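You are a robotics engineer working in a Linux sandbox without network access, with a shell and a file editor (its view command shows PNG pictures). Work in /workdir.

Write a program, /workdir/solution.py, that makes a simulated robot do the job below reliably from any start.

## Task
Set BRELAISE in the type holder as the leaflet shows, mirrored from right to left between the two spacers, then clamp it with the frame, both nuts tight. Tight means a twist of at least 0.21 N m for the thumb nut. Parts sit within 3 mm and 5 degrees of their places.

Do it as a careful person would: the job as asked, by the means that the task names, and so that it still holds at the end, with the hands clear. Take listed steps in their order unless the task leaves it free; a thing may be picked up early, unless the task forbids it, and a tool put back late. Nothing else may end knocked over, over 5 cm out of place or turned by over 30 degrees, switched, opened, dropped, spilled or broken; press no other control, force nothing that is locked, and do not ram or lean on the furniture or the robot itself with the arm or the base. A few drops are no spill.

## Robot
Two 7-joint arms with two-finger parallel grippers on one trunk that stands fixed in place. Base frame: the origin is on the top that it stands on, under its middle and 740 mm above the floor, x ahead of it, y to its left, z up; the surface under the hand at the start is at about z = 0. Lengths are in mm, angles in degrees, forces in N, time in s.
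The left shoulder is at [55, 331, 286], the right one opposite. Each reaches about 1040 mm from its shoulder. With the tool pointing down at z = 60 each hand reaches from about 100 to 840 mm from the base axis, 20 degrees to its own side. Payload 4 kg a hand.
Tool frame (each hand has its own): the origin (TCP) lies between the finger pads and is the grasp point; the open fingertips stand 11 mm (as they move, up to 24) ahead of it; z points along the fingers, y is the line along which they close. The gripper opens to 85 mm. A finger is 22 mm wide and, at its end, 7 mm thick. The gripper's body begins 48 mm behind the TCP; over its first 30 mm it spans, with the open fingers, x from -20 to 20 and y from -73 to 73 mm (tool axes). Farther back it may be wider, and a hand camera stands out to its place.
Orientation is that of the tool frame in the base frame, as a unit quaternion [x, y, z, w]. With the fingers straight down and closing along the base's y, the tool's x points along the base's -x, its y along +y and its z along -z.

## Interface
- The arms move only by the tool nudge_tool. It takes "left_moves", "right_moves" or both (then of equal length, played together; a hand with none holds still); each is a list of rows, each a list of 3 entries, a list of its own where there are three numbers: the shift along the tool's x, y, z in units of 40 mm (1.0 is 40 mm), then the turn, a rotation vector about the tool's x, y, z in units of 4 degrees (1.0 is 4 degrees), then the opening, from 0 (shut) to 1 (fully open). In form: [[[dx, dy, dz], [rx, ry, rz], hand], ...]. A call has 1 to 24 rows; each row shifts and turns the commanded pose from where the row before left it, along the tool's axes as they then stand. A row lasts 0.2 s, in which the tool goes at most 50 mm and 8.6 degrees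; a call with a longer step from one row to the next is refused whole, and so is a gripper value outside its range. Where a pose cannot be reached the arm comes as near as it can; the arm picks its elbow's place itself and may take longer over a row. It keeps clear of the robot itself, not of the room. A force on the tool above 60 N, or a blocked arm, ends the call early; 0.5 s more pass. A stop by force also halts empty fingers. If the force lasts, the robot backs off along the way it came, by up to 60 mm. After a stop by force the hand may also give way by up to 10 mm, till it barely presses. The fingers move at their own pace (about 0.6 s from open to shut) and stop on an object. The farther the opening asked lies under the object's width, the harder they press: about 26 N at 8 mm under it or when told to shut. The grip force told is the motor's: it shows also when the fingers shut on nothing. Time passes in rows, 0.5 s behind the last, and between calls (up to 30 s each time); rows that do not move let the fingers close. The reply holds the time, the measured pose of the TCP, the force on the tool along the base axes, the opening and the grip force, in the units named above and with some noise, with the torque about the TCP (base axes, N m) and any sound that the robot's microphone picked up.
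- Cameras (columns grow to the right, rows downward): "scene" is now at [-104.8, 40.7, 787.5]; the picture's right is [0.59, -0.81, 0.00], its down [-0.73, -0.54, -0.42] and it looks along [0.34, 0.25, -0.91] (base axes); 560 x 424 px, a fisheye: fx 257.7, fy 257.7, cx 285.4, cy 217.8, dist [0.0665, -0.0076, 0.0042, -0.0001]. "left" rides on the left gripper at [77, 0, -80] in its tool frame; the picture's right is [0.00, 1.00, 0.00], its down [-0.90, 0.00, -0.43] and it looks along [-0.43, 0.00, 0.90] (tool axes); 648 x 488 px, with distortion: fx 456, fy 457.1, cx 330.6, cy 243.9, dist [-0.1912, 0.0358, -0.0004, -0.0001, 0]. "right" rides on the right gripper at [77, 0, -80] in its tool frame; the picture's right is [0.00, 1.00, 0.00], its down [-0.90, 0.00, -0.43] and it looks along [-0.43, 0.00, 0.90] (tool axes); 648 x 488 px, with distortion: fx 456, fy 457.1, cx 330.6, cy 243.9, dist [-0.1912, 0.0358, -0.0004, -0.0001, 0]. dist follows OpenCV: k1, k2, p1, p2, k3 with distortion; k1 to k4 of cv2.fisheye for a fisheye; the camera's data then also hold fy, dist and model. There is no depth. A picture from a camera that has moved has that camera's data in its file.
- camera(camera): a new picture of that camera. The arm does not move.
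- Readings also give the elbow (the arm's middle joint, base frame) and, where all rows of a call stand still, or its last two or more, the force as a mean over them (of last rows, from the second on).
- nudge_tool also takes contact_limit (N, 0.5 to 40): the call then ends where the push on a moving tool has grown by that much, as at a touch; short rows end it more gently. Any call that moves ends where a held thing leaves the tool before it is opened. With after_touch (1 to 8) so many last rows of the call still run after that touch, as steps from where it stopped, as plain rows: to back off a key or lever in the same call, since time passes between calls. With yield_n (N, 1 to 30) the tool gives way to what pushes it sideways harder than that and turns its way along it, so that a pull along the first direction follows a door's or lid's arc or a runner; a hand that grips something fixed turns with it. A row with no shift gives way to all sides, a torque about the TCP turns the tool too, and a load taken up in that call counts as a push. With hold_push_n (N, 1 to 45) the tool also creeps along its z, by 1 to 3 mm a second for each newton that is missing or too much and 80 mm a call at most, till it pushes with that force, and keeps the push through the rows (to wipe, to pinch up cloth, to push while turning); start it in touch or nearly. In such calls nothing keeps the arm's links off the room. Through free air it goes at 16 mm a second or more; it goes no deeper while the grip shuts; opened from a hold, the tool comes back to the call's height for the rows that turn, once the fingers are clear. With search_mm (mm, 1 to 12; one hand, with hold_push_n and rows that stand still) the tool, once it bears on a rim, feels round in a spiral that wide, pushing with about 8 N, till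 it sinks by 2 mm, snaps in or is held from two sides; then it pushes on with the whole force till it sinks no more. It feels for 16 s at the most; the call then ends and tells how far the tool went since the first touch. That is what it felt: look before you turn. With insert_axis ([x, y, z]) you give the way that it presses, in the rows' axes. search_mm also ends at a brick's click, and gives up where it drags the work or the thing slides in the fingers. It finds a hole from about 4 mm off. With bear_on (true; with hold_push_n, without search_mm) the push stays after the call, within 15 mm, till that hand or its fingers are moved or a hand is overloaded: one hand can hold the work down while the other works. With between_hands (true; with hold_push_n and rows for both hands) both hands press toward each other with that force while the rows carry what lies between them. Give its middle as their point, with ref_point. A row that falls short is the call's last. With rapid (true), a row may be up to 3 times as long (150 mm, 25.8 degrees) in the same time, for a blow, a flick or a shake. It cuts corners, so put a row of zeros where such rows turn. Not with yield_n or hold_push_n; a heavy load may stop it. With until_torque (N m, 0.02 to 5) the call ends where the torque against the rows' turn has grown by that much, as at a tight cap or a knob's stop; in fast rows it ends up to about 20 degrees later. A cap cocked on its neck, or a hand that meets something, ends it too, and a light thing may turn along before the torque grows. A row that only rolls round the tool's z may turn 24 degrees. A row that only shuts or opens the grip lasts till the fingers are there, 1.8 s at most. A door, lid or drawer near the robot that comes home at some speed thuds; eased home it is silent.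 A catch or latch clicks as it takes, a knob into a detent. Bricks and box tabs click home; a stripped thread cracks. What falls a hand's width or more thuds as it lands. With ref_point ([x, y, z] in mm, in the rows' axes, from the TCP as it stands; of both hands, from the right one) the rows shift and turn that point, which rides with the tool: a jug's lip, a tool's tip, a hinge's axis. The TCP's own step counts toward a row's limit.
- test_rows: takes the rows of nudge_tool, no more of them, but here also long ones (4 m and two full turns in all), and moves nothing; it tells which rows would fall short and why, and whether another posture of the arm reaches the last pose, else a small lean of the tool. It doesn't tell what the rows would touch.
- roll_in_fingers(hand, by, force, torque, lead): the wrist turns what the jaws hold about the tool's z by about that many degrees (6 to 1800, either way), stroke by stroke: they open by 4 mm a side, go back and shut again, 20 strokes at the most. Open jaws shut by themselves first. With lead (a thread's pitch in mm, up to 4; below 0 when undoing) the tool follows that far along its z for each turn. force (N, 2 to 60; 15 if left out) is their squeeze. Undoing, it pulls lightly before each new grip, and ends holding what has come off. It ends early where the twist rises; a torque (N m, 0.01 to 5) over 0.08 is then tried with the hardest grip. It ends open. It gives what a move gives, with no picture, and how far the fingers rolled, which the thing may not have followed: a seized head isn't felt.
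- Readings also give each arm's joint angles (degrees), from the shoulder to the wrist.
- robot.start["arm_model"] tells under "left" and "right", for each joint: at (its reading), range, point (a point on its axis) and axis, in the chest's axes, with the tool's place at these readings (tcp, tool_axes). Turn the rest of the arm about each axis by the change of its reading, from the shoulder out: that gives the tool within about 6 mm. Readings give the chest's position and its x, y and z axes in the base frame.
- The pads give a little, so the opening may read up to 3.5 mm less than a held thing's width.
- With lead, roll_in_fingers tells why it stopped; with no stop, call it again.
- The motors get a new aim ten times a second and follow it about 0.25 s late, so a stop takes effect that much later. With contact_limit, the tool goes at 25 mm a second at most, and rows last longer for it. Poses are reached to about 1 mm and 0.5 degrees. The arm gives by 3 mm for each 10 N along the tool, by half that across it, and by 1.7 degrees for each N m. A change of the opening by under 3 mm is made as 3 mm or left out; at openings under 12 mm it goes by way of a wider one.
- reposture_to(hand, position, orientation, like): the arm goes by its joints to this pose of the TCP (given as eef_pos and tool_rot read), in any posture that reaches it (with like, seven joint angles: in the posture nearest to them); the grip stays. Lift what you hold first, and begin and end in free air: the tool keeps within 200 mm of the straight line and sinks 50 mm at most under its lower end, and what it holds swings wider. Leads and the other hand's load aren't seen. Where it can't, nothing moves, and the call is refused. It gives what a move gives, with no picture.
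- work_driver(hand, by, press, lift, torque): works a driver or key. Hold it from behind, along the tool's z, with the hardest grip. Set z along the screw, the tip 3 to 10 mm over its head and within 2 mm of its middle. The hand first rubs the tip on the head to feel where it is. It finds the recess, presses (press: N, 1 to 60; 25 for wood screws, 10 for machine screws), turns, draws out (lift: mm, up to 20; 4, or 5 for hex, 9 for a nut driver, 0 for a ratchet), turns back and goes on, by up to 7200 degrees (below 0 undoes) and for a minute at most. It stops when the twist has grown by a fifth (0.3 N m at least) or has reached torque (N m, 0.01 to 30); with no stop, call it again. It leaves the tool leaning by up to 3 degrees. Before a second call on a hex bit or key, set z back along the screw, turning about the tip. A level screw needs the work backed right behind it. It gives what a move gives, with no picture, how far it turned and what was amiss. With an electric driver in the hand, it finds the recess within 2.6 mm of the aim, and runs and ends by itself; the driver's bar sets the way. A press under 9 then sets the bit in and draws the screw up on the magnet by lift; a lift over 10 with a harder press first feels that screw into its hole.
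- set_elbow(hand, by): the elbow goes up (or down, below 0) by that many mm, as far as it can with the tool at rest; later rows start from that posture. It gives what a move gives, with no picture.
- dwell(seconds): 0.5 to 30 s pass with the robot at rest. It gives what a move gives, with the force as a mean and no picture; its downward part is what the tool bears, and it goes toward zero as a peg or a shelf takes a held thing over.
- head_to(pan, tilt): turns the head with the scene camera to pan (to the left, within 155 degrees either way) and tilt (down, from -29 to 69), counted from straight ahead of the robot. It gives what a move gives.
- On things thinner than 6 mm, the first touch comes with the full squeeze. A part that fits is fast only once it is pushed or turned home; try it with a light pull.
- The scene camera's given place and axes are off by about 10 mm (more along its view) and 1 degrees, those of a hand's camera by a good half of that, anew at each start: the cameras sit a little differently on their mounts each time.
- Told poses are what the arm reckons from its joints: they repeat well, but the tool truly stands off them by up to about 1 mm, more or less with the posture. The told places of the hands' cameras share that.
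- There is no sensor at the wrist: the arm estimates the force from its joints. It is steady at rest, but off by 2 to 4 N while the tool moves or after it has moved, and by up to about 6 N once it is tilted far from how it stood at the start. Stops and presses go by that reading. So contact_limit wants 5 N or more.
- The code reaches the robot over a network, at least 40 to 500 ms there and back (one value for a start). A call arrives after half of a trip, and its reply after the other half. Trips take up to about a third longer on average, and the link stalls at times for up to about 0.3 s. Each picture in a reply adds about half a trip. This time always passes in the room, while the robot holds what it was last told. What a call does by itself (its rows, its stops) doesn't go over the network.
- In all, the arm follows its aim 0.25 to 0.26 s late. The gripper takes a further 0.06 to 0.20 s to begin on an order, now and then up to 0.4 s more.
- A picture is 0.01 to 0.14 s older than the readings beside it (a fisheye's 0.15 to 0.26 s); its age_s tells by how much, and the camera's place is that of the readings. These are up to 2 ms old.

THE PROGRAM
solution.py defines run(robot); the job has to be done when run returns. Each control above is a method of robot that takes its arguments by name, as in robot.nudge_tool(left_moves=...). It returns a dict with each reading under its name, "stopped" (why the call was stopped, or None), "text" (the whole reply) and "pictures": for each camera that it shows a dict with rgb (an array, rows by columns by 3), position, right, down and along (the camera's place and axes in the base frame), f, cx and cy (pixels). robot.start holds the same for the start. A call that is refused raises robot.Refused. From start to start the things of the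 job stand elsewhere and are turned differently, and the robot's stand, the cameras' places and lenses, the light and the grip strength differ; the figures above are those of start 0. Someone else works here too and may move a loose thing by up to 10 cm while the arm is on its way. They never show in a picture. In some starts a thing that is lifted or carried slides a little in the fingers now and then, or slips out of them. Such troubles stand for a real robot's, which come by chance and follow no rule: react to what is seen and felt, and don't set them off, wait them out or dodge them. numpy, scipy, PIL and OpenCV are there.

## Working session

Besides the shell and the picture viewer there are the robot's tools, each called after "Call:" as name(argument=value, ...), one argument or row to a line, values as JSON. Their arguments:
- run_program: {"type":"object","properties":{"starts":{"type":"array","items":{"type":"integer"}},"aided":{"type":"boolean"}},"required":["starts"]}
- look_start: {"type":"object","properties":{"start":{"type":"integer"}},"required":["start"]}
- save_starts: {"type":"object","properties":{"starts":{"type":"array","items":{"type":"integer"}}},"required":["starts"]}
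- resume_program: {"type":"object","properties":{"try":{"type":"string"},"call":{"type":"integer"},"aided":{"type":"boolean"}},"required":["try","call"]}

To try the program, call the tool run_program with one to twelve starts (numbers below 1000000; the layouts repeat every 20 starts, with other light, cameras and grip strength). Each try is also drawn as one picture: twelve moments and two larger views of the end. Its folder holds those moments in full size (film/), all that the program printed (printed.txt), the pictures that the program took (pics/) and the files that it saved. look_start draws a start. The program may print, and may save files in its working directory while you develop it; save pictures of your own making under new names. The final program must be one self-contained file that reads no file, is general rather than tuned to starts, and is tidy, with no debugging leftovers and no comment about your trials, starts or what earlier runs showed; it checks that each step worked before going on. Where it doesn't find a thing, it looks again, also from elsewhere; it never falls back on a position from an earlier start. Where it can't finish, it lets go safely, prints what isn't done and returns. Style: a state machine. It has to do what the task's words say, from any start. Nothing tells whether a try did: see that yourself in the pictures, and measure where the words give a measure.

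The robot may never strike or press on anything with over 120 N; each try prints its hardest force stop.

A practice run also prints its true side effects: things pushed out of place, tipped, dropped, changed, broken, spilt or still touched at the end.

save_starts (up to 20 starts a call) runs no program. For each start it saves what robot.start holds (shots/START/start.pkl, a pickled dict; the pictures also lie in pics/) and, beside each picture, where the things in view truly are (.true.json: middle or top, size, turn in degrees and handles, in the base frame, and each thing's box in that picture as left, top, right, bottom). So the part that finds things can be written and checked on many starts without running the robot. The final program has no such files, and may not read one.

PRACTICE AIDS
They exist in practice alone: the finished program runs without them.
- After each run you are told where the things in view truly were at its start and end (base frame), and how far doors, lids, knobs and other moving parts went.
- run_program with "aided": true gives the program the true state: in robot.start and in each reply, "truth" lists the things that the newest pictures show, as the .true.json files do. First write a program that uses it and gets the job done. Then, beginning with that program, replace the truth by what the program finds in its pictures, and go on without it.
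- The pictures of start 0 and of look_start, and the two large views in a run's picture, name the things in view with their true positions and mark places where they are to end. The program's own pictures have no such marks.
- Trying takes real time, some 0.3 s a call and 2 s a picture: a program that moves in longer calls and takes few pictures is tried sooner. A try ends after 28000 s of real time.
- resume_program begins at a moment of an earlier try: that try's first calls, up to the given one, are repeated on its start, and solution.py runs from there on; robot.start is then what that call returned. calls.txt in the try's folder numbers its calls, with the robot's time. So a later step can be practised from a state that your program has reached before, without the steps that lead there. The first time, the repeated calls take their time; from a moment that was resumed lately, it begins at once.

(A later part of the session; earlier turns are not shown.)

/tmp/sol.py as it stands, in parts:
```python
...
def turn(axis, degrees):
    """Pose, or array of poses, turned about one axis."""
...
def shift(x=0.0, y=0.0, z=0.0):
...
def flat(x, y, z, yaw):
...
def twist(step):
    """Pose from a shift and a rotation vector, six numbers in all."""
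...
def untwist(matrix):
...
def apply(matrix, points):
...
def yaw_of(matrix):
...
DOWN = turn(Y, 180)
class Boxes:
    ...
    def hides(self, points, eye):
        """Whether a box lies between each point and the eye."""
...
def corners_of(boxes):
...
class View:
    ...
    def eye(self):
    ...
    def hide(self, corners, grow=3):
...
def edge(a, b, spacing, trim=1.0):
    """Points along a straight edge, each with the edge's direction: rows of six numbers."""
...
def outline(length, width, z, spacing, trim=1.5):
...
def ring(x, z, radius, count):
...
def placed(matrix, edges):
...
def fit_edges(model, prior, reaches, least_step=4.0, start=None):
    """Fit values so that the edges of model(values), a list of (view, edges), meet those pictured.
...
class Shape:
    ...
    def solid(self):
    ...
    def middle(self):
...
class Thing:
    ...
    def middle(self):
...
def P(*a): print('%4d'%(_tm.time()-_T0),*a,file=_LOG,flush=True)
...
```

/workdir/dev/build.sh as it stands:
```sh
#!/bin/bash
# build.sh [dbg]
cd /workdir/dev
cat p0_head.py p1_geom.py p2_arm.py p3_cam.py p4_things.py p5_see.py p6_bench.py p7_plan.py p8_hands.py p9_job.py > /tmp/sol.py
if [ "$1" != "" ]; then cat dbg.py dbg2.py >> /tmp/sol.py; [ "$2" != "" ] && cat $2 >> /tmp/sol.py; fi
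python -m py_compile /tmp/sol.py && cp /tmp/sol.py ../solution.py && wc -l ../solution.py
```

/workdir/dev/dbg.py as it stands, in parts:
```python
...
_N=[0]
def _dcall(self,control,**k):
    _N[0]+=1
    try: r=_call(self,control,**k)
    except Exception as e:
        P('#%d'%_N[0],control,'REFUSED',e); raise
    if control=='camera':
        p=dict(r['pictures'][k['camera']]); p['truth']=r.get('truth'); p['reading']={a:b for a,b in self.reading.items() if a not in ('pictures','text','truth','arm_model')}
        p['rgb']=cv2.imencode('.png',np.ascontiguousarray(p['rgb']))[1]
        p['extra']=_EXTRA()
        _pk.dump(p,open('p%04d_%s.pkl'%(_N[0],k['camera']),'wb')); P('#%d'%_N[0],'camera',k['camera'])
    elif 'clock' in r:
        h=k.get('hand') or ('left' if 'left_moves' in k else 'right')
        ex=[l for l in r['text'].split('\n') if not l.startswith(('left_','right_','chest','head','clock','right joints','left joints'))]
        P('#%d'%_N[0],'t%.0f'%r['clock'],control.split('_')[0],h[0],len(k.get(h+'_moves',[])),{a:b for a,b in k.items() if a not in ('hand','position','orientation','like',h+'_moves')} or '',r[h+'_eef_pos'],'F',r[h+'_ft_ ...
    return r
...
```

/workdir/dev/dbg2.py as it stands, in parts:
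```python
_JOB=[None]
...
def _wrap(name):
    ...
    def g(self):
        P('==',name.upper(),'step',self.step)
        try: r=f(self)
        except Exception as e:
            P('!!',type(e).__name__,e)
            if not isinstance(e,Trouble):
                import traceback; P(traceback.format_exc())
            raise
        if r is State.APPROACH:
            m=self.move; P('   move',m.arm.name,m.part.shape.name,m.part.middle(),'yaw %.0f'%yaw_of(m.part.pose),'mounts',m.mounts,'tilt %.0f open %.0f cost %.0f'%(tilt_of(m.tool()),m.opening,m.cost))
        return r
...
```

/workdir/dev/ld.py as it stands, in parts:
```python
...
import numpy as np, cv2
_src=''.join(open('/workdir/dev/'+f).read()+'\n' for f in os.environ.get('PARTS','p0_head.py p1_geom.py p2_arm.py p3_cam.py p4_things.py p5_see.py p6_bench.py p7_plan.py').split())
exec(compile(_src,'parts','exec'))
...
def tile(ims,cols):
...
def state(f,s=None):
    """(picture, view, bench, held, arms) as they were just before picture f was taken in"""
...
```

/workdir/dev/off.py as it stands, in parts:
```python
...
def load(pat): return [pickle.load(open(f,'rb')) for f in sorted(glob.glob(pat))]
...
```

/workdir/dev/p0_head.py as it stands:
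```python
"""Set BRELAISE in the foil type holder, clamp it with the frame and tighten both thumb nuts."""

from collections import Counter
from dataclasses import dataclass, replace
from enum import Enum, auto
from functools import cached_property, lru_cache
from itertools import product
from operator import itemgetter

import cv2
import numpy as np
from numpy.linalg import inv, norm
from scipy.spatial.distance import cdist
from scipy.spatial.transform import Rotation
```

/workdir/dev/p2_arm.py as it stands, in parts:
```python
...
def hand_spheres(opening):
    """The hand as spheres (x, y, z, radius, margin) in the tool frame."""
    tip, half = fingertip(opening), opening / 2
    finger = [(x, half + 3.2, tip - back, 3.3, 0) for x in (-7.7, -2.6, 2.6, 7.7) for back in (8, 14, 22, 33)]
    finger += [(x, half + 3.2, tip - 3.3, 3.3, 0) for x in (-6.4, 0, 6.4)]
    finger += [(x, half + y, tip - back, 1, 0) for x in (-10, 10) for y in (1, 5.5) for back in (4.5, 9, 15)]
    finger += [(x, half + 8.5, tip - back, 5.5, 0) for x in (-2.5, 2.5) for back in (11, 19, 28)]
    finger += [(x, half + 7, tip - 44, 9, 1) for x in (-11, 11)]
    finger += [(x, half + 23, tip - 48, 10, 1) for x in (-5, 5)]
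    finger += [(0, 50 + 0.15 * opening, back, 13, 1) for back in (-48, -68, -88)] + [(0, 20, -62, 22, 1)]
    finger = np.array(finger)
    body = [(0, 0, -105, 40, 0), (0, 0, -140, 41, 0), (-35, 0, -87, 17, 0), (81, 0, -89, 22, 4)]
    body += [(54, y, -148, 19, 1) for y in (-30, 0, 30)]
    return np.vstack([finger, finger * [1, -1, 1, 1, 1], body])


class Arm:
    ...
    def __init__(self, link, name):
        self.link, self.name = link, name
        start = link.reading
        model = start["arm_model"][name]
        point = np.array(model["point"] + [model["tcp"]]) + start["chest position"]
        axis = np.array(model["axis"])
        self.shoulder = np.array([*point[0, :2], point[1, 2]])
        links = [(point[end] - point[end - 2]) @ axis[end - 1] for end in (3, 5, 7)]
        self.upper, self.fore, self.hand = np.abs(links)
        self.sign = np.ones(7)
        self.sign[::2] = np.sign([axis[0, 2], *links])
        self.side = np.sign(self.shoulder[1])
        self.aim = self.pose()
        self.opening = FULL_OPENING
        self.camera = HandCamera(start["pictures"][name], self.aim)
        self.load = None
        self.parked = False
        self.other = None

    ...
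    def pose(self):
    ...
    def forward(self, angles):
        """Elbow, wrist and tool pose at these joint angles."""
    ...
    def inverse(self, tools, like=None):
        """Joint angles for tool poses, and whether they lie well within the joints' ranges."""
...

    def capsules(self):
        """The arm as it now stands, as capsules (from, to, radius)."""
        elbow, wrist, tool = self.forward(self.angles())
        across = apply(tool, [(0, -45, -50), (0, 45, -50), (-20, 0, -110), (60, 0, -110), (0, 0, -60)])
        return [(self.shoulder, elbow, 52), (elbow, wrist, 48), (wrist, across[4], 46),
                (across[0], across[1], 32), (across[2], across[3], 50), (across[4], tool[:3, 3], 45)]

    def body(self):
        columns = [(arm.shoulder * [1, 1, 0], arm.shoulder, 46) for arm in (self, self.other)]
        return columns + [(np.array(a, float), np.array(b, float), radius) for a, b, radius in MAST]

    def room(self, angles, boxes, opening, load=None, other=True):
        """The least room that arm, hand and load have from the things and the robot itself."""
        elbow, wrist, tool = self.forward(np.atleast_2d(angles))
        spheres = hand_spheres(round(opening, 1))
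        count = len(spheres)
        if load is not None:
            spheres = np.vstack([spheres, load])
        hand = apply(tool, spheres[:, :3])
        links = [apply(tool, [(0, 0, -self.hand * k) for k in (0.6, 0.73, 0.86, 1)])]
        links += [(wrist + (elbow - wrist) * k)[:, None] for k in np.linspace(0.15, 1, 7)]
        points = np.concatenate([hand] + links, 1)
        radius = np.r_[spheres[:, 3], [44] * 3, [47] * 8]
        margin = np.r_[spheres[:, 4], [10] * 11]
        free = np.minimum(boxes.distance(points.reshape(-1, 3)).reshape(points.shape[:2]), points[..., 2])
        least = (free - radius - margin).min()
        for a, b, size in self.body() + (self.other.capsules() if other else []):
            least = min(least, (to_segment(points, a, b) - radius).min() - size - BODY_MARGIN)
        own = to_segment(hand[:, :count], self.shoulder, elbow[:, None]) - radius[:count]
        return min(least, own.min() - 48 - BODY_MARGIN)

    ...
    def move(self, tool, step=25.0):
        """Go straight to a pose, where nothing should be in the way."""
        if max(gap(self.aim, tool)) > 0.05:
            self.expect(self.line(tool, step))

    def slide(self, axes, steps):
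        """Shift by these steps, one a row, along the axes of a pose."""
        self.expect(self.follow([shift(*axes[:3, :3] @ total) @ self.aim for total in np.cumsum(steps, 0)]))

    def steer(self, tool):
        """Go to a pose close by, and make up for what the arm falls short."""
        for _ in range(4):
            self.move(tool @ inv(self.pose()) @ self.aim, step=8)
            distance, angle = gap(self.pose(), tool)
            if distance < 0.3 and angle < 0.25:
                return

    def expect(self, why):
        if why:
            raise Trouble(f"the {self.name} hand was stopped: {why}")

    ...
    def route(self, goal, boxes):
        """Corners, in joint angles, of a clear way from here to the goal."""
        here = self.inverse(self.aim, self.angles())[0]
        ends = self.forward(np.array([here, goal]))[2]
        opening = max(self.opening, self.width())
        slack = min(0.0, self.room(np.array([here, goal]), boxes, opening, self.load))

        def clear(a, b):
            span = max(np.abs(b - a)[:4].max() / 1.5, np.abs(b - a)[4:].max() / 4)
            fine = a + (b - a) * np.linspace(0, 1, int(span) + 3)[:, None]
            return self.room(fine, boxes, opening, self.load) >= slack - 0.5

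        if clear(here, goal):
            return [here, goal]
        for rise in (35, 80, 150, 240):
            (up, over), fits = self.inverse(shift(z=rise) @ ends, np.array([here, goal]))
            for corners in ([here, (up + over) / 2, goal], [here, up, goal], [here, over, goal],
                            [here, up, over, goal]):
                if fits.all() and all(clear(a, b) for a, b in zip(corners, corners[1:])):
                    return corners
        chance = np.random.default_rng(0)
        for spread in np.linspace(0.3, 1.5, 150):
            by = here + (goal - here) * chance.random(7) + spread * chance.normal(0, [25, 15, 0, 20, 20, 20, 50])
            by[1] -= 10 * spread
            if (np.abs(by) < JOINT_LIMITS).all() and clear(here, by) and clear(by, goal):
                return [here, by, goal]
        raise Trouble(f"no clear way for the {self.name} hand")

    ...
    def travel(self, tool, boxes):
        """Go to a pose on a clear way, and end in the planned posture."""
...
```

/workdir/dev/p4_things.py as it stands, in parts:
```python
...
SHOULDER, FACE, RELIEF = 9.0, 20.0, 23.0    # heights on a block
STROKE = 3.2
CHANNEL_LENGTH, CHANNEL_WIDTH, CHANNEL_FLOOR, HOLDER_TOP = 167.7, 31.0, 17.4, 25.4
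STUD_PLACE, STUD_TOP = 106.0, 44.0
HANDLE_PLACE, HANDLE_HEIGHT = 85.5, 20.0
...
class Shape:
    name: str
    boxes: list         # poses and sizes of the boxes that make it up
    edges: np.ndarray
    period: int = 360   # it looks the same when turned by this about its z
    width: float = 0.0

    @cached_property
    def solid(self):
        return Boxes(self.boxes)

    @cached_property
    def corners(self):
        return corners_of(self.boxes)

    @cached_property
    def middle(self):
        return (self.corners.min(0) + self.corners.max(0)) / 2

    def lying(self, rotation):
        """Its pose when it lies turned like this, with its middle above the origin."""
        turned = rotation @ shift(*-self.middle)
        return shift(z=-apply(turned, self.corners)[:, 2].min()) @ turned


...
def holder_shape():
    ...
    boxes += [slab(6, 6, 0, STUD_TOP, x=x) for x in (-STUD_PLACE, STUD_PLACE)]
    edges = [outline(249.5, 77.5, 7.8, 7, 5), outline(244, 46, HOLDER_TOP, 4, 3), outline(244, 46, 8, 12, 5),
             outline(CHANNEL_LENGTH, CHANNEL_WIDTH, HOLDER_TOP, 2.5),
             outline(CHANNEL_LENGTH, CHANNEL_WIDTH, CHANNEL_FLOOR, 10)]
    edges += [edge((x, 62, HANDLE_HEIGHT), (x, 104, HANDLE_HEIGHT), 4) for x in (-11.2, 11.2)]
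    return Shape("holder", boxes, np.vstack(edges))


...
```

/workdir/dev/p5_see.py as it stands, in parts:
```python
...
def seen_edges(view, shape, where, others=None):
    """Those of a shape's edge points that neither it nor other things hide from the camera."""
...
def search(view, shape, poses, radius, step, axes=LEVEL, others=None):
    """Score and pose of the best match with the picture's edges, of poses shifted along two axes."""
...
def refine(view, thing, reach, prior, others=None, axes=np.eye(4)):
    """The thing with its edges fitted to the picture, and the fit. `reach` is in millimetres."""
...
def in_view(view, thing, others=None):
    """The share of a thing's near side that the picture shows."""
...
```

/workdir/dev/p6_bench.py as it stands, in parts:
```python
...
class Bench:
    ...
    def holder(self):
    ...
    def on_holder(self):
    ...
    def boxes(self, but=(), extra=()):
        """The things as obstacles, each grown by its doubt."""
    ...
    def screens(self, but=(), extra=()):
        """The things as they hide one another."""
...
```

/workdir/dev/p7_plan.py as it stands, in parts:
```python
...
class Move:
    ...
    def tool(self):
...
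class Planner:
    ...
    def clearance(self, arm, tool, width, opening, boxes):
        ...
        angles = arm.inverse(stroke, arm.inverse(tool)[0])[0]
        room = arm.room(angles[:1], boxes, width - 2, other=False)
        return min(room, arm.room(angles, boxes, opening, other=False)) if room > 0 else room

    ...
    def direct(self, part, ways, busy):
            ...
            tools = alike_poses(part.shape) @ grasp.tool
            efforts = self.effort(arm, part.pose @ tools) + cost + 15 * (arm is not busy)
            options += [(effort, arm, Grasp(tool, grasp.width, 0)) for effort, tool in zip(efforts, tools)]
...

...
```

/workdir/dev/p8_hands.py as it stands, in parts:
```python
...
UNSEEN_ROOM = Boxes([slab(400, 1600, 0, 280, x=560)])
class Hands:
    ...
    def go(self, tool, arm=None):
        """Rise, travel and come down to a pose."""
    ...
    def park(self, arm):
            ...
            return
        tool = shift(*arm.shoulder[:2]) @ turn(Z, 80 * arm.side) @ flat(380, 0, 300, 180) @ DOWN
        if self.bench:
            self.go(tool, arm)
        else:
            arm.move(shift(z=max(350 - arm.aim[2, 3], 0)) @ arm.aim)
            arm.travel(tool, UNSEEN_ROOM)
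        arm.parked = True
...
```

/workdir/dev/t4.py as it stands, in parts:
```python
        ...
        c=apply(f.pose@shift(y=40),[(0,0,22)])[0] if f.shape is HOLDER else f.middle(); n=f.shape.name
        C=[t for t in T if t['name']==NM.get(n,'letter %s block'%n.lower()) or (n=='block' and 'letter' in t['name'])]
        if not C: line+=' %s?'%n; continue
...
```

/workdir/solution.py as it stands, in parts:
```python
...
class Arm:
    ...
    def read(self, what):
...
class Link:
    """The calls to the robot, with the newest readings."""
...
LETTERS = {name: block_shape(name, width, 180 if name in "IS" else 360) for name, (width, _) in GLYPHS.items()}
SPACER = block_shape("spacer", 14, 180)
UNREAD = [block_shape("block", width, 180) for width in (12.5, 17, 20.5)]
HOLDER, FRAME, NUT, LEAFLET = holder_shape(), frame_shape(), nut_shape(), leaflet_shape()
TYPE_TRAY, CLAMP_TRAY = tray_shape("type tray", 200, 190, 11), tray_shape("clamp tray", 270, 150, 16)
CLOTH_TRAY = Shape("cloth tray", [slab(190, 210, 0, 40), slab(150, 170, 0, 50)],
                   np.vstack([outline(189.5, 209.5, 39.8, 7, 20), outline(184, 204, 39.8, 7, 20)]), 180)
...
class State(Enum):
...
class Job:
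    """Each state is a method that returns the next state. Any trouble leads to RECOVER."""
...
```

View /tmp/a.png

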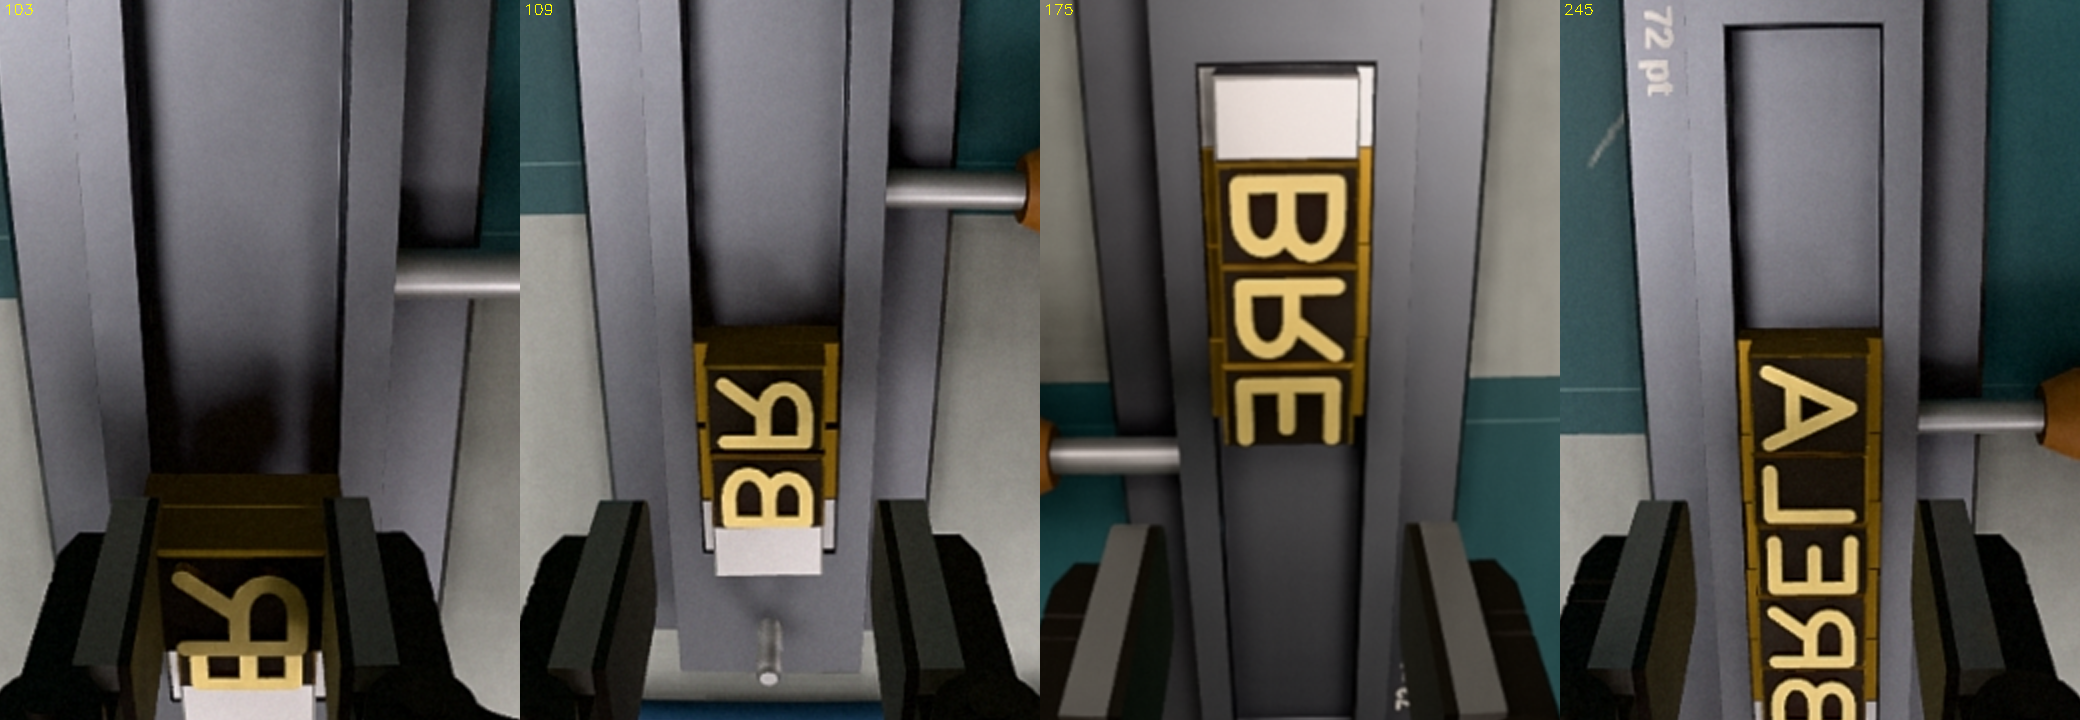

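```bash
cd /workdir/runs/012_start3; sed -n '1,3p;51,55p;272,276p' calls.txt | cut -c1-160; cd /workdir/dev; cat >> dbg2.py <<'E'
import io as _io, base64 as _b64, zlib as _zl
_SH={(s.name,s.width):s for s in [*LETTERS.values(),SPACER,*UNREAD,HOLDER,FRAME,NUT,LEAFLET,TYPE_TRAY,CLAMP_TRAY,CLOTH_TRAY]}
class _Pk(_pk.Pickler):
    def persistent_id(s,o):
        j=_JOB[0]
        if o is j.robot: return ('robot',)
        if o is j.hands.link: return ('link',)
        if isinstance(o,Shape): return ('shape',o.name,o.width)
        if isinstance(o,State): return ('state',o.name)
        if isinstance(o,type) and globals().get(o.__name__) is o and o.__module__==Job.__module__: return ('cls',o.__name__)
def _save(job,name):
    with open('s%04d_%s.st'%(_N[0],name),'wb') as f: _Pk(f).dump(job)
def _load(robot,data):
    link=Link(robot)
    class U(_pk.Unpickler):
        def persistent_load(s,k): return {'robot':lambda:robot,'link':lambda:link,'shape':lambda:_SH[k[1:]],'state':lambda:State[k[1]],'cls':lambda:globals()[k[1]]}[k[0]]()
    j=U(_io.BytesIO(_zl.decompress(_b64.b64decode(data)))).load(); _JOB[0]=j; return j
E
sed -i "s/        P('==',name.upper(),'step',self.step)/        P('==',name.upper(),'step',self.step,'@%d'%_N[0]); _save(self,name)/" dbg2.py
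sed -i "s/        P('#%d'%_N\[0\],control,'REFUSED',e); raise/        P('#%d'%_N[0],control,'REFUSED',e); raise/" dbg.py
cat > resume.sh <<'E'
#!/bin/bash
# resume.sh RUN CALL STATE [extra.py]  -> solution.py that goes on from that snapshot
cd /workdir/dev
python - "$1" "$2" "$3" > /tmp/res.py <<'P'
import sys,base64,zlib
run,n,st=sys.argv[1:4]
d=base64.b64encode(zlib.compress(open('/workdir/runs/%s/s%04d_%s.st'%(run,int(n),st),'rb').read())).decode()
print('''
def run(robot):
    _N[0]=%s; j=_load(robot,%r); j.link=j.hands.link
    if '_exp' in globals(): return _exp(j)
    j.run(State.%s)
'''%(n,d,st.upper()))
P
[ "$4" != "" ] && cat $4 >> /tmp/res.py
./build.sh dbg /tmp/res.py
E
chmod +x resume.sh
cat > /tmp/e.py <<'E'
def run(robot):
    def n(rows,**k):
        r=robot.nudge_tool(right_moves=rows,**k); print(r['right_eef_pos'],r['right_ft_force'],r['right_ft_torque'],r['right_tool_rot'],r['stopped'] or '',[l for l in r['text'].split('\n') if not l.startswith(('left_','right_','chest','head','clock','right joints','left joints'))] or '')
    def t():
        r=robot.camera(camera='right'); print([(t['name'][:8],t['centre']) for t in r['truth'] if t['name'] in('type holder','blank spacer')])
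    n([[[0,0,0],[0,0,0],0]]*2); t()
    for k in range(10): n([[[1/40,0,0],[0,0,0],0]])
    t()
    for k in range(4): n([[[2/40,0,0],[0,0,0],0]])
    t()
    for k in range(4): n([[[-2/40,0,0],[0,0,0],0]])
    t()
E
cp /tmp/e.py ../solution.py
```

```text
1 1.2 s nudge_tool
2 5.7 s nudge_tool
3 6.6 s nudge_tool
51 112.5 s camera
52 115.2 s nudge_tool
53 116.2 s nudge_tool
54 117.5 s nudge_tool
55 119.3 s nudge_tool
272 464.6 s camera
273 470.2 s nudge_tool
274 471.6 s nudge_tool
275 473.1 s nudge_tool
276 474.2 s nudge_tool
```

Call:
resume_program(
  try="012_start3",
  call=53,
  aided=true,
)

```text
start 3: the program ran to its end; ended at 134 s after 23 calls; force stops 0; side effects: type spacer1 is still touched; picture: runs/013_start3/film.png
truly, at the start (base frame, mm): type holder middle [234.0, 25.0, 22.0], turned -90.0 degrees; letter b block middle [288.0, 314.0, 16.0], turned -89.0 degrees; letter r block middle [229.0, 221.0, 16.0], turned -89.0 degrees; letter e block middle [267.0, 174.0, 12.0], turned 81.0 degrees; letter l block middle [227.0, 313.0, 16.0], turned -89.0 degrees; letter a block middle [287.0, 360.0, 16.0], turned -89.0 degrees; letter i block middle [226.0, 359.0, 16.0], turned -89.0 degrees; letter s block middle [165.0, 357.0, 16.0], turned -89.0 degrees; letter e block middle [290.0, 222.0, 16.0], turned -89.0 degrees; blank spacer middle [167.0, 265.0, 14.0], turned -89.0 degrees; blank spacer middle [168.0, 219.0, 14.0], turned -89.0 degrees; clamp frame middle [192.0, -267.0, 19.0], turned -90.0 degrees; thumb nut middle [263.0, -197.0, 12.0], turned -90.0 degrees; thumb nut middle [263.0, -277.0, 12.0], turned -90.0 degrees; face cloth middle [246.0, 516.0, 18.0], its own corners [[344.0, 604.0, 16.0], [155.0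, 605.0, 7.0], [146.0, 453.0, 7.0], [344.0, 426.0, 11.0]], 39% lying open; face cloth tray middle [245.0, 515.0, 20.0], turned -90.0 degrees
truly, at the end (base frame, mm): type holder middle [235.0, 18.0, 22.0], turned -89.0 degrees; letter b block middle [288.0, 314.0, 16.0], turned -89.0 degrees; letter r block middle [229.0, 221.0, 16.0], turned -89.0 degrees; letter e block middle [267.0, 174.0, 12.0], turned 81.0 degrees; letter l block middle [227.0, 313.0, 16.0], turned -89.0 degrees; letter a block middle [287.0, 360.0, 16.0], turned -89.0 degrees; letter i block middle [226.0, 359.0, 16.0], turned -89.0 degrees; letter s block middle [165.0, 357.0, 16.0], turned -89.0 degrees; letter e block middle [290.0, 222.0, 16.0], turned -89.0 degrees; blank spacer middle [167.0, 265.0, 14.0], turned -89.0 degrees; blank spacer middle [197.0, -59.0, 31.0], turned 90.0 degrees; clamp frame middle [192.0, -267.0, 19.0], turned -90.0 degrees; thumb nut middle [263.0, -277.0, 12.0], turned -90.0 degrees; type clamp tray middle [220.0, -267.0, 8.0], turned -90.0 degrees; letter p block middle [228.0, 267.0, 16.0], turned -89.0 degrees; brass type tray middle [228.0, 290.0, 6.0], turned -89.0 degrees
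[195.7, -54.5, 53.8] [1.1, 2.4, 1.2] [-0.33, 0.09, 0.04] [-0.706, 0.708, -0.014, -0.018]  
[('type hol', [234.0, 25.0, 22.0]), ('blank sp', [167.0, 265.0, 14.0]), ('blank sp', [195.0, -50.0, 30.0])]
[195.6, -55.4, 53.8] [-1.5, 3.0, 0.7] [-0.28, 0.11, 0.04] [-0.706, 0.708, -0.013, -0.019]  
[195.6, -55.7, 53.7] [0.2, 4.1, 0.7] [-0.2, 0.09, 0.03] [-0.706, 0.708, -0.013, -0.017]  
[195.6, -55.8, 53.8] [0.1, 6.0, 0.1] [-0.12, 0.13, -0.01] [-0.706, 0.708, -0.012, -0.016]  
[195.6, -55.9, 53.8] [-0.2, 7.3, -0.3] [-0.05, 0.15, -0.03] [-0.706, 0.708, -0.011, -0.015]  
[195.6, -56.0, 54.0] [-1.0, 8.6, -1.0] [0.0, 0.12, -0.04] [-0.706, 0.708, -0.01, -0.014]  
[195.6, -56.1, 54.1] [-1.3, 10.1, -1.7] [0.08, 0.13, -0.06] [-0.706, 0.708, -0.009, -0.012]  
[195.6, -56.3, 54.2] [-1.6, 11.7, -2.6] [0.12, 0.12, -0.03] [-0.706, 0.708, -0.008, -0.01]  
[195.8, -56.7, 54.5] [-1.3, 12.3, -2.4] [0.18, 0.13, 0.03] [0.707, -0.707, 0.007, 0.01]  
[195.8, -57.2, 55.0] [-1.6, 12.1, -2.6] [0.17, 0.1, 0.03] [0.707, -0.707, 0.007, 0.01]  
[195.9, -57.7, 55.2] [-1.9, 13.5, -2.9] [0.2, 0.18, 0.13] [0.708, -0.706, 0.007, 0.009]  
[('type hol', [234.0, 24.0, 22.0]), ('blank sp', [167.0, 265.0, 14.0]), ('blank sp', [196.0, -53.0, 31.0])]
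[196.6, -59.3, 55.5] [-1.2, 13.5, -0.6] [0.15, 0.13, 0.16] [0.708, -0.706, 0.007, 0.009]  
[196.8, -60.3, 56.3] [-0.6, 15.2, 0.7] [0.05, 0.11, 0.12] [0.708, -0.706, 0.007, 0.008]  
[196.8, -61.3, 56.3] [-1.6, 17.0, 0.0] [0.01, 0.06, 0.11] [0.708, -0.706, 0.006, 0.006]  
[197.3, -64.3, 56.7] [-1.5, 17.2, 0.4] [-0.21, -0.04, 0.12] [0.709, -0.705, 0.007, 0.007]  
[('type hol', [235.0, 18.0, 22.0]), ('blank sp', [167.0, 265.0, 14.0]), ('blank sp', [197.0, -59.0, 32.0])]
[197.3, -64.1, 56.7] [-1.4, 14.7, 1.0] [-0.31, -0.07, 0.15] [0.708, -0.706, 0.009, 0.009]  
[197.3, -63.9, 56.6] [-1.2, 11.6, 1.3] [-0.39, -0.14, 0.13] [0.708, -0.706, 0.011, 0.01]  
[197.3, -63.8, 55.8] [-0.4, 7.7, 0.9] [-0.3, -0.11, 0.11] [-0.707, 0.707, -0.012, -0.013]  
[197.1, -63.6, 55.3] [0.5, 4.7, 0.0] [-0.3, -0.09, 0.08] [-0.706, 0.708, -0.013, -0.016]  
[('type hol', [235.0, 18.0, 22.0]), ('blank sp', [167.0, 265.0, 14.0]), ('blank sp', [197.0, -59.0, 31.0])]
```

```bash
cd /workdir/dev; cat > /tmp/ba.py <<'E'
from ld import *
V=[]
for f in sorted(glob.glob('/workdir/runs/012_start3/p0*.pkl'))[3:]:
    p,v,b,held,A=state(f)
    if not v.tool is None and in_view(v,b.holder)>0.2 and A[p['cam']].camera.calibrated and v.eye[2]<330 and norm(v.eye-b.holder.middle())<330:
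        if held:
            for box in Thing(held.shape,v.tool@held.pose).boxes(1): v.hide(corners_of([box]))
        for t in b.on_holder():
            for box in t.boxes(0.6): v.hide(corners_of([box]),1)
        V.append((p,v,b))
print(len(V))
H0=flat(195.0,24.8,0,-90.12)
names=['L','W','top','floor','bodyL','bodyW','baseL','baseW','basez','studx','studz','studr','fW','fL']
d0=np.array([167.7,31,25.4,17.4,244,46,249.5,77.5,7.8,106,44,2,31,167.7])
def edges(d):
    L,W,top,fl,bl,bw,pl,pw,pz,sx,sz,sr,fW,fL=d
    e=[outline(pl,pw,pz,7,5)[:0]]
    def o(l,w,z,n,m,tr):
        c=[(-l/2,-w/2,z),(l/2,-w/2,z),(l/2,w/2,z),(-l/2,w/2,z)]; out=[]
        for k in range(4):
            a,b=np.array(c[k-1]),np.array(c[k]); u=(b-a)/norm(b-a); t=np.linspace(tr,norm(b-a)-tr,n if k%2 else m)[:,None]; out.append(np.c_[a+t*u,np.tile(u,(len(t),1))])
        return np.vstack(out)
    return np.vstack([o(pl,pw,pz,30,14,6),o(bl,bw,top,40,14,3),o(L,W,top,50,14,2),o(fL,fW,fl,30,10,2),ring(sx,sz,sr,10),ring(-sx,sz,sr,10)])
E0=edges(d0); masks=[]
for p,v,b in V:
    masks.append(~HOLDER.solid.hides(E0[:,:3]+[0,0,0.2],apply(inv(H0),[v.eye])[0])); v.cam0=v.camera.copy()
n=len(d0)
def model(x):
    E=placed(H0@flat(x[0],x[1],0,x[2]),edges(d0+x[3:3+n])); out=[]
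    for k,(p,v,b) in enumerate(V):
        o=x[3+n+3*k:6+n+3*k]; ho=x[-6:-3] if p['cam']=='left' else x[-3:]
        out.append((v,E[masks[k]]-np.r_[o+ho,0,0,0]))
    return out
fit=fit_edges(model,[2,2,1]+[1.5]*n+[0.25]*(3*len(V))+[0.4,0.4,0.4]*2,(4,3,2,1.5,1.5))
print(fit.matched,fit.values[:3],fit.values[-6:]); print({k:(round(a,2),round(s,2)) for k,a,s in zip(names,(d0+fit.values[3:3+n]).tolist(),fit.spread[3:3+n].tolist())})
print(fit.values[3+n:-6].reshape(-1,3).std(0))
E
python - < /tmp/ba.py
```

```text
37
0.8760215614675708 [-0.06  0.05 -0.02] [ 0.11 -0.04  0.02 -0.11  0.04  0.02]
{'L': (167.64, 0.09), 'W': (30.91, 0.02), 'top': (25.52, 0.28), 'floor': (16.88, 0.28), 'bodyL': (243.41, 0.13), 'bodyW': (45.93, 0.03), 'baseL': (251.58, 0.15), 'baseW': (77.13, 0.06), 'basez': (7.72, 0.29), 'studx': (105.77, 0.06), 'studz': (43.87, 0.28), 'studr': (2.01, 0.01), 'fW': (32.77, 0.03), 'fL': (167.71, 0.1)}
[0.17 0.21 0.16]
```

```bash
cd /workdir/dev; cat > /tmp/e2.py <<'E'
def run(robot):
    link=Link(robot); r=robot.nudge_tool(right_moves=[[[0,0,0],[0,0,0],30/85]]*3)
    link.reading=r
    T0=pose(Rotation.from_quat(r['right_tool_rot']).as_matrix(),r['right_eef_pos'])
    P(r['left_joint angles'])
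    first=True
    for z in (35,95,150):
      for y in (240,270,300,330,360,390):
        out=[]
        for yaw,tilt in ((0,0),(90,0)):
            R=turn(Z,yaw)@turn(Z,180)@DOWN
            xs=list(range(215,105,-5))
            poses=[shift(230,y,max(z,100))@R,shift(220,y,z)@R]+[shift(x,y,z)@R for x in xs]
            rows=[];last=T0
            for T in poses:
                st=untwist(inv(last)@T); rows.append([(st[:3]/40).tolist(),(st[3:]/4).tolist(),30/85]); last=T
            t=robot.test_rows(right_moves=rows)['text']
            if first: P(t); first=False
            import re
            m=re.search(r'row (\d+): ([^;]*); short by ([\d.]+) mm',t)
            out.append((yaw,[230,220,*xs][int(m.group(1))-1]+float(m.group(3)),m.group(2)[-22:]) if m else (yaw,t[:60]))
        P(z,y,out)
E
./build.sh dbg /tmp/e2.py
```

```text
2245 ../solution.py
```

Call:
resume_program(
  try="012_start3",
  call=272,
)

```text
start 3: the program ran to its end; ended at 471 s after 37 calls; force stops 1, the hardest at 68 N; side effects: none; picture: runs/014_start3/film.png
truly, at the start (base frame, mm): type holder middle [234.0, 25.0, 22.0], turned -90.0 degrees; letter b block middle [288.0, 314.0, 16.0], turned -89.0 degrees; letter r block middle [229.0, 221.0, 16.0], turned -89.0 degrees; letter e block middle [267.0, 174.0, 12.0], turned 81.0 degrees; letter l block middle [227.0, 313.0, 16.0], turned -89.0 degrees; letter a block middle [287.0, 360.0, 16.0], turned -89.0 degrees; letter i block middle [226.0, 359.0, 16.0], turned -89.0 degrees; letter s block middle [165.0, 357.0, 16.0], turned -89.0 degrees; letter e block middle [290.0, 222.0, 16.0], turned -89.0 degrees; blank spacer middle [167.0, 265.0, 14.0], turned -89.0 degrees; blank spacer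 middle [168.0, 219.0, 14.0], turned -89.0 degrees; clamp frame middle [192.0, -267.0, 19.0], turned -90.0 degrees; thumb nut middle [263.0, -197.0, 12.0], turned -90.0 degrees; thumb nut middle [263.0, -277.0, 12.0], turned -90.0 degrees; face cloth middle [246.0, 516.0, 18.0], its own corners [[344.0, 604.0, 16.0], [155.0, 605.0, 7.0], [146.0, 453.0, 7.0], [344.0, 426.0, 11.0]], 39% lying open; face cloth tray middle [245.0, 515.0, 20.0], turned -90.0 degrees
truly, at the end (base frame, mm): type holder middle [234.0, 25.0, 22.0], turned -90.0 degrees; letter b block middle [195.0, -36.0, 28.0], turned -90.0 degrees; letter r block middle [195.0, -17.0, 28.0], turned -90.0 degrees; letter e block middle [195.0, 1.0, 28.0], turned -90.0 degrees; letter l block middle [195.0, 17.0, 28.0], turned -90.0 degrees; letter a block middle [195.0, 36.0, 28.0], turned -90.0 degrees; letter i block middle [195.0, 54.0, 28.0], turned 88.0 degrees; letter s block middle [165.0, 357.0, 16.0], turned -89.0 degrees; letter e block middle [269.0, 256.0, 16.0], turned -99.0 degrees; blank spacer middle [167.0, 265.0, 14.0], turned -89.0 degrees; blank spacer middle [195.0, -52.0, 26.0], turned 90.0 degrees; clamp frame middle [192.0, -267.0, 19.0], turned -90.0 degrees; thumb nut middle [263.0, -197.0, 12.0], turned -90.0 degrees; thumb nut middle [263.0, -277.0, 12.0], turned -90.0 degrees; letter p block middle [228.0, 267.0, 16.0], turned -89.0 degrees; brass type tray middle [228.0, 290.0, 6.0], turned -89.0 degrees
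```

```bash
cd /workdir/runs; cat $(ls -d 0* | tail -1)/log.txt | cut -c1-400
```

```text
 304 [-77.6, 10.6, 3.0, 96.0, -0.5, 73.3, 0.5]
 304 right hand would fall short: row 22, 23, 24 (row 22: the arm would meet the robot's body; short by 4.0 mm and 0.0 degrees; no clear posture reaches the last pose from here; it does with the tool turned by [15.0, 0.0, 0.0] degrees about the base axes)
 304 35 240 [(0, 124.0, " meet the robot's body"), (90, 157.0, " meet the robot's body")]
 305 35 270 [(0, 154.0, 'uld meet the other arm'), (90, 164.0, " meet the robot's body")]
 306 35 300 [(0, 169.0, 'uld meet the other arm'), (90, 181.0, " meet the robot's body")]
 306 35 330 [(0, 172.0, 'uld meet the other arm'), (90, 184.0, " meet the robot's body")]
 307 35 360 [(0, 171.0, 'uld meet the other arm'), (90, 183.0, " meet the robot's body")]
 308 35 390 [(0, 245.0, '(1 is at the shoulder)'), (90, 243.0, '(1 is at the shoulder)')]
 308 95 240 [(0, 124.0, " meet the robot's body"), (90, 163.0, 'uld meet the other arm')]
 309 95 270 [(0, 149.0, " meet the robot's body"), (90, 168.0, 'uld meet the other arm')]
 309 95 300 [(0, 169.0, " meet the robot's body"), (90, 181.0, " meet the robot's body")]
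 310 95 330 [(0, 172.0, " meet the robot's body"), (90, 184.0, " meet the robot's body")]
 311 95 360 [(0, 171.0, " meet the robot's body"), (90, 183.0, " meet the robot's body")]
 312 95 390 [(0, 245.0, '(1 is at the shoulder)'), (90, 243.0, '(1 is at the shoulder)')]
 312 150 240 [(0, 126.0, 'uld meet the other arm'), (90, 169.0, 'uld meet the other arm')]
 313 150 270 [(0, 158.0, 'uld meet the other arm'), (90, 174.0, 'uld meet the other arm')]
 314 150 300 [(0, 177.0, 'uld meet the other arm'), (90, 182.0, 'uld meet the other arm')]
 314 150 330 [(0, 179.0, 'uld meet the other arm'), (90, 184.0, 'uld meet the other arm')]
 315 150 360 [(0, 176.0, 'uld meet the other arm'), (90, 180.0, 'uld meet the other arm')]
 315 150 390 [(0, 256.0, '(1 is at the shoulder)'), (90, 253.0, '(1 is at the shoulder)')]
```

```bash
cd /workdir/dev; cat > ed.py <<'E'
def sub(f,a,b,n=1):
    s=open('/workdir/dev/'+f).read(); assert s.count(a)>=1,(f,a); assert n==0 or s.count(a)==1,('many',f,a); open('/workdir/dev/'+f,'w').write(s.replace(a,b))
def cut(f,a,b,new=''):
    """replace from the start of a up to (not including) b"""
    s=open('/workdir/dev/'+f).read(); i=s.index(a); j=s.index(b,i+1) if b else len(s); open('/workdir/dev/'+f,'w').write(s[:i]+new+s[j:])
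E
python - <<'E'
from ed import *
sub('p2_arm.py','(-35, 0, -87, 17, 0), (81, 0, -89, 22, 4)]','(-36, -13, -87, 18, 0), (-36, 13, -87, 18, 0), (81, 0, -89, 22, 4)]')
sub('p2_arm.py','''        self.parked = False
''','''        self.parking = shift(*self.shoulder[:2]) @ turn(Z, 80 * self.side) @ flat(380, 0, 300, 180) @ DOWN
        self.parked = False
''')
cut('p2_arm.py','    def capsules(self):','    def body(self):','''    def capsules(self, parked=False):
        """The arm as it now stands, or as it stands when parked, as capsules (from, to, radius)."""
        angles = self.inverse(self.parking)[0] if parked else self.angles()
        elbow, wrist, tool = self.forward(angles)
        housing = apply(shift(*self.shoulder) @ turn(Z, angles[0]), [(0, -15, 0), (0, 15, 0)])
        across = apply(tool, [(0, -45, -50), (0, 45, -50), (-20, 0, -110), (60, 0, -110), (0, 0, -60)])
        return [(*housing, 47), (self.shoulder, elbow, 50), (elbow, wrist, 48), (wrist, across[4], 46),
                (across[0], across[1], 32), (across[2], across[3], 50), (across[4], tool[:3, 3], 45)]

''')
sub('p2_arm.py','''    def room(self, angles, boxes, opening, load=None, other=True):
        """The least room that arm, hand and load have from the things and the robot itself."""''','''    def room(self, angles, boxes, opening, load=None, now=False):
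        """The least room that arm, hand and load have; the other arm is taken as parked unless `now`."""''')
sub('p2_arm.py','(self.other.capsules() if other else [])','(self.other.capsules() if now else self.other.parked_capsules)')
sub('p2_arm.py','''    def body(self):''','''    @cached_property
    def parked_capsules(self):
        return self.capsules(parked=True)[:3]

    def body(self):''')
sub('p2_arm.py','self.room(np.array([here, goal]), boxes, opening, self.load))','self.room(np.array([here, goal]), boxes, opening, self.load, now=True))')
sub('p2_arm.py','self.room(fine, boxes, opening, self.load)','self.room(fine, boxes, opening, self.load, now=True)')
for f in ('p7_plan.py','p8_hands.py'): sub(f,', other=False','',0)
cut('p2_arm.py','    def steer(self, tool):','    def expect(')
sub('p2_arm.py','''            self.expect(self.line(tool, step))
''','''            self.expect(self.line(tool, step))
            self.expect(norm(self.lag()) > 4.5 and "something is in its way")

    def lag(self):
        """How far the hand stands off its aim; it gives way to what it presses on."""
        return self.pose()[:3, 3] - self.aim[:3, 3]
''')
sub('p7_plan.py','15 * (arm is not busy)','30 * (arm is not busy)',0)
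sub('p4_things.py','167.7, 31.0, 17.4, 25.4','167.6, 31.0, 16.2, 25.4')
sub('p4_things.py','''    edges += [edge((x, 62, HANDLE_HEIGHT), (x, 104, HANDLE_HEIGHT), 4) for x in (-11.2, 11.2)]
''','''    edges += [edge((x, 62, HANDLE_HEIGHT), (x, 104, HANDLE_HEIGHT), 4) for x in (-11.2, 11.2)]
    edges += [ring(x, STUD_TOP, 2, 10) for x in (-STUD_PLACE, STUD_PLACE)]
''')
sub('p4_things.py','''outline(249.5, 77.5, 7.8, 7, 5), outline(244, 46, HOLDER_TOP, 4, 3)''','''outline(251, 77.3, 7.7, 7, 5), outline(243.6, 46, HOLDER_TOP, 4, 3)''')
sub('p4_things.py','''outline(CHANNEL_LENGTH, CHANNEL_WIDTH, HOLDER_TOP, 2.5),
             outline(CHANNEL_LENGTH, CHANNEL_WIDTH, CHANNEL_FLOOR, 10)]''','''outline(CHANNEL_LENGTH, CHANNEL_WIDTH, HOLDER_TOP, 2.5)]''')
sub('p8_hands.py','''        tool = shift(*arm.shoulder[:2]) @ turn(Z, 80 * arm.side) @ flat(380, 0, 300, 180) @ DOWN
        if self.bench:
            self.go(tool, arm)''','''        if self.bench:
            self.go(arm.parking, arm)''')
sub('p8_hands.py','arm.travel(tool, UNSEEN_ROOM)','arm.travel(arm.parking, UNSEEN_ROOM)')
E
cat > /tmp/ih.py <<'E'
from ld import *
# in-hand free fits vs. grasp-time estimate, with model inset
import re
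run='012_start3'
prev=None
for f in sorted(glob.glob('/workdir/runs/%s/p0*.pkl'%run))[5:]:
    p,v,b,held,A=state(f)
    if not held: prev=None; continue
    if prev is None: prev=held
    T=[t for t in p['truth'] if t['name']==('blank spacer' if held.shape is SPACER else 'letter %s block'%held.shape.name.lower())]
    c=Thing(held.shape,v.tool@prev.pose).middle(); T=min(T,key=lambda t:norm(c-t['centre']))
    line='%s %s truth-grasp %s |'%(f[-15:-9],held.shape.name[0],v.tool[:3,:3].T@(T['centre']-c))
    for inset in (0,0.15,0.3):
        e=held.shape.edges.copy(); body=e[:,2]<22
        e[body,0]-=inset*np.sign(e[body,0])*(abs(abs(e[body,0])-held.shape.width/2)<.01)
        e[body,1]-=inset*np.sign(e[body,1])*(abs(e[body,4])<.5)
        e[body,2]+=inset*(1.*(e[body,2]==0)-(e[body,2]==FACE))
        sh=replace(held.shape,edges=e); sh.solid.half-=inset
        s,fit=refine(v,Thing(sh,v.tool@prev.pose),1.2,[3,.3,3,.5,3,.5],axes=v.tool)
        line+=' %s m%.2f'%(fit.values[[0,2,4]].round(1),fit.matched)
    print(line)
E
python - < /tmp/ih.py | awk 'NR%2==1'
```

```text
p0040_ s truth-grasp [ 0.51  0.32 -1.42] | [-1.5  1.4 -2.5] m0.79 [ 0.2 -0.7 -2.6] m0.81 [ 1.7 -2.7 -2.9] m0.81
p0051_ s truth-grasp [ 0.97  0.07 -2.11] | [-1.5  1.5 -2.5] m1.00 [ 0.2 -0.6 -2.6] m1.00 [ 1.9 -2.8 -2.8] m1.00
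p0073_ B truth-grasp [ 1.2  -0.04 -0.23] | [-0.8  1.2  0.1] m0.99 [-0.5  1.   0.7] m0.98 [-0.1  0.7  1.2] m0.97
p0093_ R truth-grasp [ 1.3  -0.17 -0.99] | [-1.1  1.1  0.4] m0.95 [-0.6  0.7  0.8] m0.97 [-0.2  0.2  1.2] m0.97
p0103_ R truth-grasp [ 0.37 -0.04 -1.18] | [-1.1  1.1  0.4] m0.99 [-0.6  0.7  0.8] m0.98 [-0.2  0.2  1.2] m0.98
/p0133 E truth-grasp [ 0.62  0.34 -0.64] | [ 0.9 -1.8 -4.5] m0.65 [-0.1 -0.9  2.3] m0.94 [ 0.2 -1.1  2.8] m0.94
/p0148 E truth-grasp [ 0.69 -0.41 -0.44] | [ 0.2 -0.3  0. ] m0.95 [ 0.6 -0.7  0.4] m0.96 [ 0.9 -0.9  0.9] m0.93
/p0159 E truth-grasp [ 0.9  -0.41 -0.88] | [ 0.7 -0.4  1.3] m0.84 [ 1.2 -1.   1.8] m0.84 [ 1.7 -1.4  2.3] m0.81
/p0169 E truth-grasp [ 1.11 -0.32 -1.32] | [ 0.8 -0.7  1.2] m0.81 [ 1.5 -1.3  2. ] m0.80 [ 2.1 -1.9  2.5] m0.76
p0194_ L truth-grasp [ 0.77  0.08 -1.01] | [-0.8  0.8  0.5] m0.98 [-0.3  0.3  1. ] m0.98 [ 0.2 -0.1  1.4] m0.98
p0204_ L truth-grasp [ 0.96 -0.3  -1.11] | [-0.8  0.8  0.5] m0.97 [-0.3  0.3  0.9] m1.00 [ 0.2 -0.2  1.4] m0.98
p0224_ A truth-grasp [ 0.85 -0.08 -0.51] | [-0.5  0.7  0.4] m0.97 [0.  0.2 0.7] m0.96 [ 0.5 -0.3  1.1] m0.95
p0234_ A truth-grasp [ 0.49 -0.18 -0.66] | [-0.5  0.6  0.2] m0.99 [-0.   0.2  0.6] m0.99 [ 0.5 -0.3  0.9] m0.95
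p0255_ I truth-grasp [ 0.22 -0.1  -0.49] | [-0.9  0.6  0. ] m0.97 [-0.4  0.1  0.4] m0.84 [ 0.1 -0.4  0.7] m0.85
p0266_ I truth-grasp [-0.15  0.38 -0.58] | [-0.5  0.4  1.3] m0.83 [-0.7 -0.  -1.3] m0.78 [-0.8 -0.2 -3. ] m0.78
```

```bash
cd /workdir/dev; cat > /tmp/ba2.py <<'E'
from ld import *
F=sorted(glob.glob('/workdir/runs/012_start3/p0*.pkl'))[3:]
S=[state(f) for f in F]
obs=[]; keys={}; P0=[]
for k,(p,v,b,held,A) in enumerate(S[:-1]):
    if not A[p['cam']].camera.calibrated: continue
    nb=S[k+1][2]
    if held:
        if held.shape.name in LETTERS and k%3==0:
            h=S[k+1][3] or held
            P0.append((v.tool@h.pose,'held')); obs.append((k,v,held.shape,len(P0)-1,None))
        continue
    for t in nb.loose+nb.on_holder():
        if t.shape.name in LETTERS and norm(t.middle()-v.eye)<240 and in_view(v,t,nb.screens([t]))>0.5:
            m=t.pose[2,3]>10
            if m: continue
            key=(t.shape.name,round(t.pose[0,3]/15),round(t.pose[1,3]/15))
            if key not in keys: keys[key]=len(P0); P0.append((flat(*t.pose[:2,3],4 if t.pose[2,3]>2 else 0,yaw_of(t.pose)),'rest'))
            obs.append((k,v,t.shape,keys[key],nb.screens([t])))
print(len(obs),len(P0))
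names='w foot head bot sho_out sho_in face relief gscale'.split(); n=len(names)
def ed(sh,e,d):
    e=e.copy(); o=e.copy(); z=o[:,2]; body=z<22; ay=abs(o[:,1]); alongy=abs(o[:,4])>.5
    e[:,0]+=d[0]*np.sign(o[:,0])*(abs(abs(o[:,0])-sh.width/2)<.01)*body
    e[:,1]+=np.sign(o[:,1])*body*~alongy*np.where(ay>14.9,d[1],d[2])
    e[:,2]+=d[3]*(z==0)+(z==9)*np.where((ay<12.01)&~alongy,d[5],d[4])+d[6]*(z==20)+d[7]*(z==23)
    e[~body,:2]*=1+d[8]/10
    return e
E=[seen_edges(v,sh,P0[i][0],oth) for k,v,sh,i,oth in obs]
ks=sorted({o[0] for o in obs if o[4] is not None})
prior=[0.6]*n; off=[]
for T,kind in P0: off.append(len(prior)); prior+=[3,3,3,1,2,1] if kind=='held' else [2,2,0.01,0.01,0.01,2]
c0=len(prior); prior+=[0.3,0.3,0.3]*len(ks)
def model(x):
    out=[]
    for (k,v,sh,i,oth),e in zip(obs,E):
        T=P0[i][0]@twist(x[off[i]:off[i]+6])
        if oth is not None: j=c0+3*ks.index(k); T=shift(*x[j:j+3])@T
        out.append((v,placed(T,ed(sh,e,x[:n]))))
    return out
fit=fit_edges(model,prior,(5,3,2,1.5,1.5))
print(fit.matched,{k:(round(a,2),round(s,2)) for k,a,s in zip(names,fit.values[:n].tolist(),fit.spread[:n].tolist())})
print(fit.values[c0:].reshape(-1,3).T)
print([(t['name'],t.get('size')) for t in S[2][0]['truth']][:6])
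E
time python - < /tmp/ba2.py
```

```text
39 20
0.8768472906403941 {'w': (-0.09, 0.01), 'foot': (-0.02, 0.02), 'head': (-0.03, 0.02), 'bot': (0.48, 0.2), 'sho_out': (-0.22, 0.19), 'sho_in': (0.42, 0.19), 'face': (0.01, 0.18), 'relief': (-0.17, 0.17), 'gscale': (-0.1, 0.01)}
[[ 0.34 -0.4   0.17  0.2   0.02  0.   -0.06 -0.12 -0.16]
 [-0.28 -0.08 -0.17  0.21  0.51 -0.01 -0.16 -0.1   0.06]
 [-0.39  0.5  -0.23 -0.29  0.35  0.12 -0.04  0.07 -0.03]]
[('type holder', [250.0, 158.0, 44.0]), ('letter b block', [18.0, 30.0, 23.0]), ('letter r block', [19.0, 30.0, 23.0]), ('letter e block', [17.0, 30.0, 23.0]), ('letter l block', [16.0, 30.0, 23.0]), ('letter a block', [21.0, 30.0, 23.0])]
real	0m8.818s
user	0m8.009s
sys	0m0.154s
```

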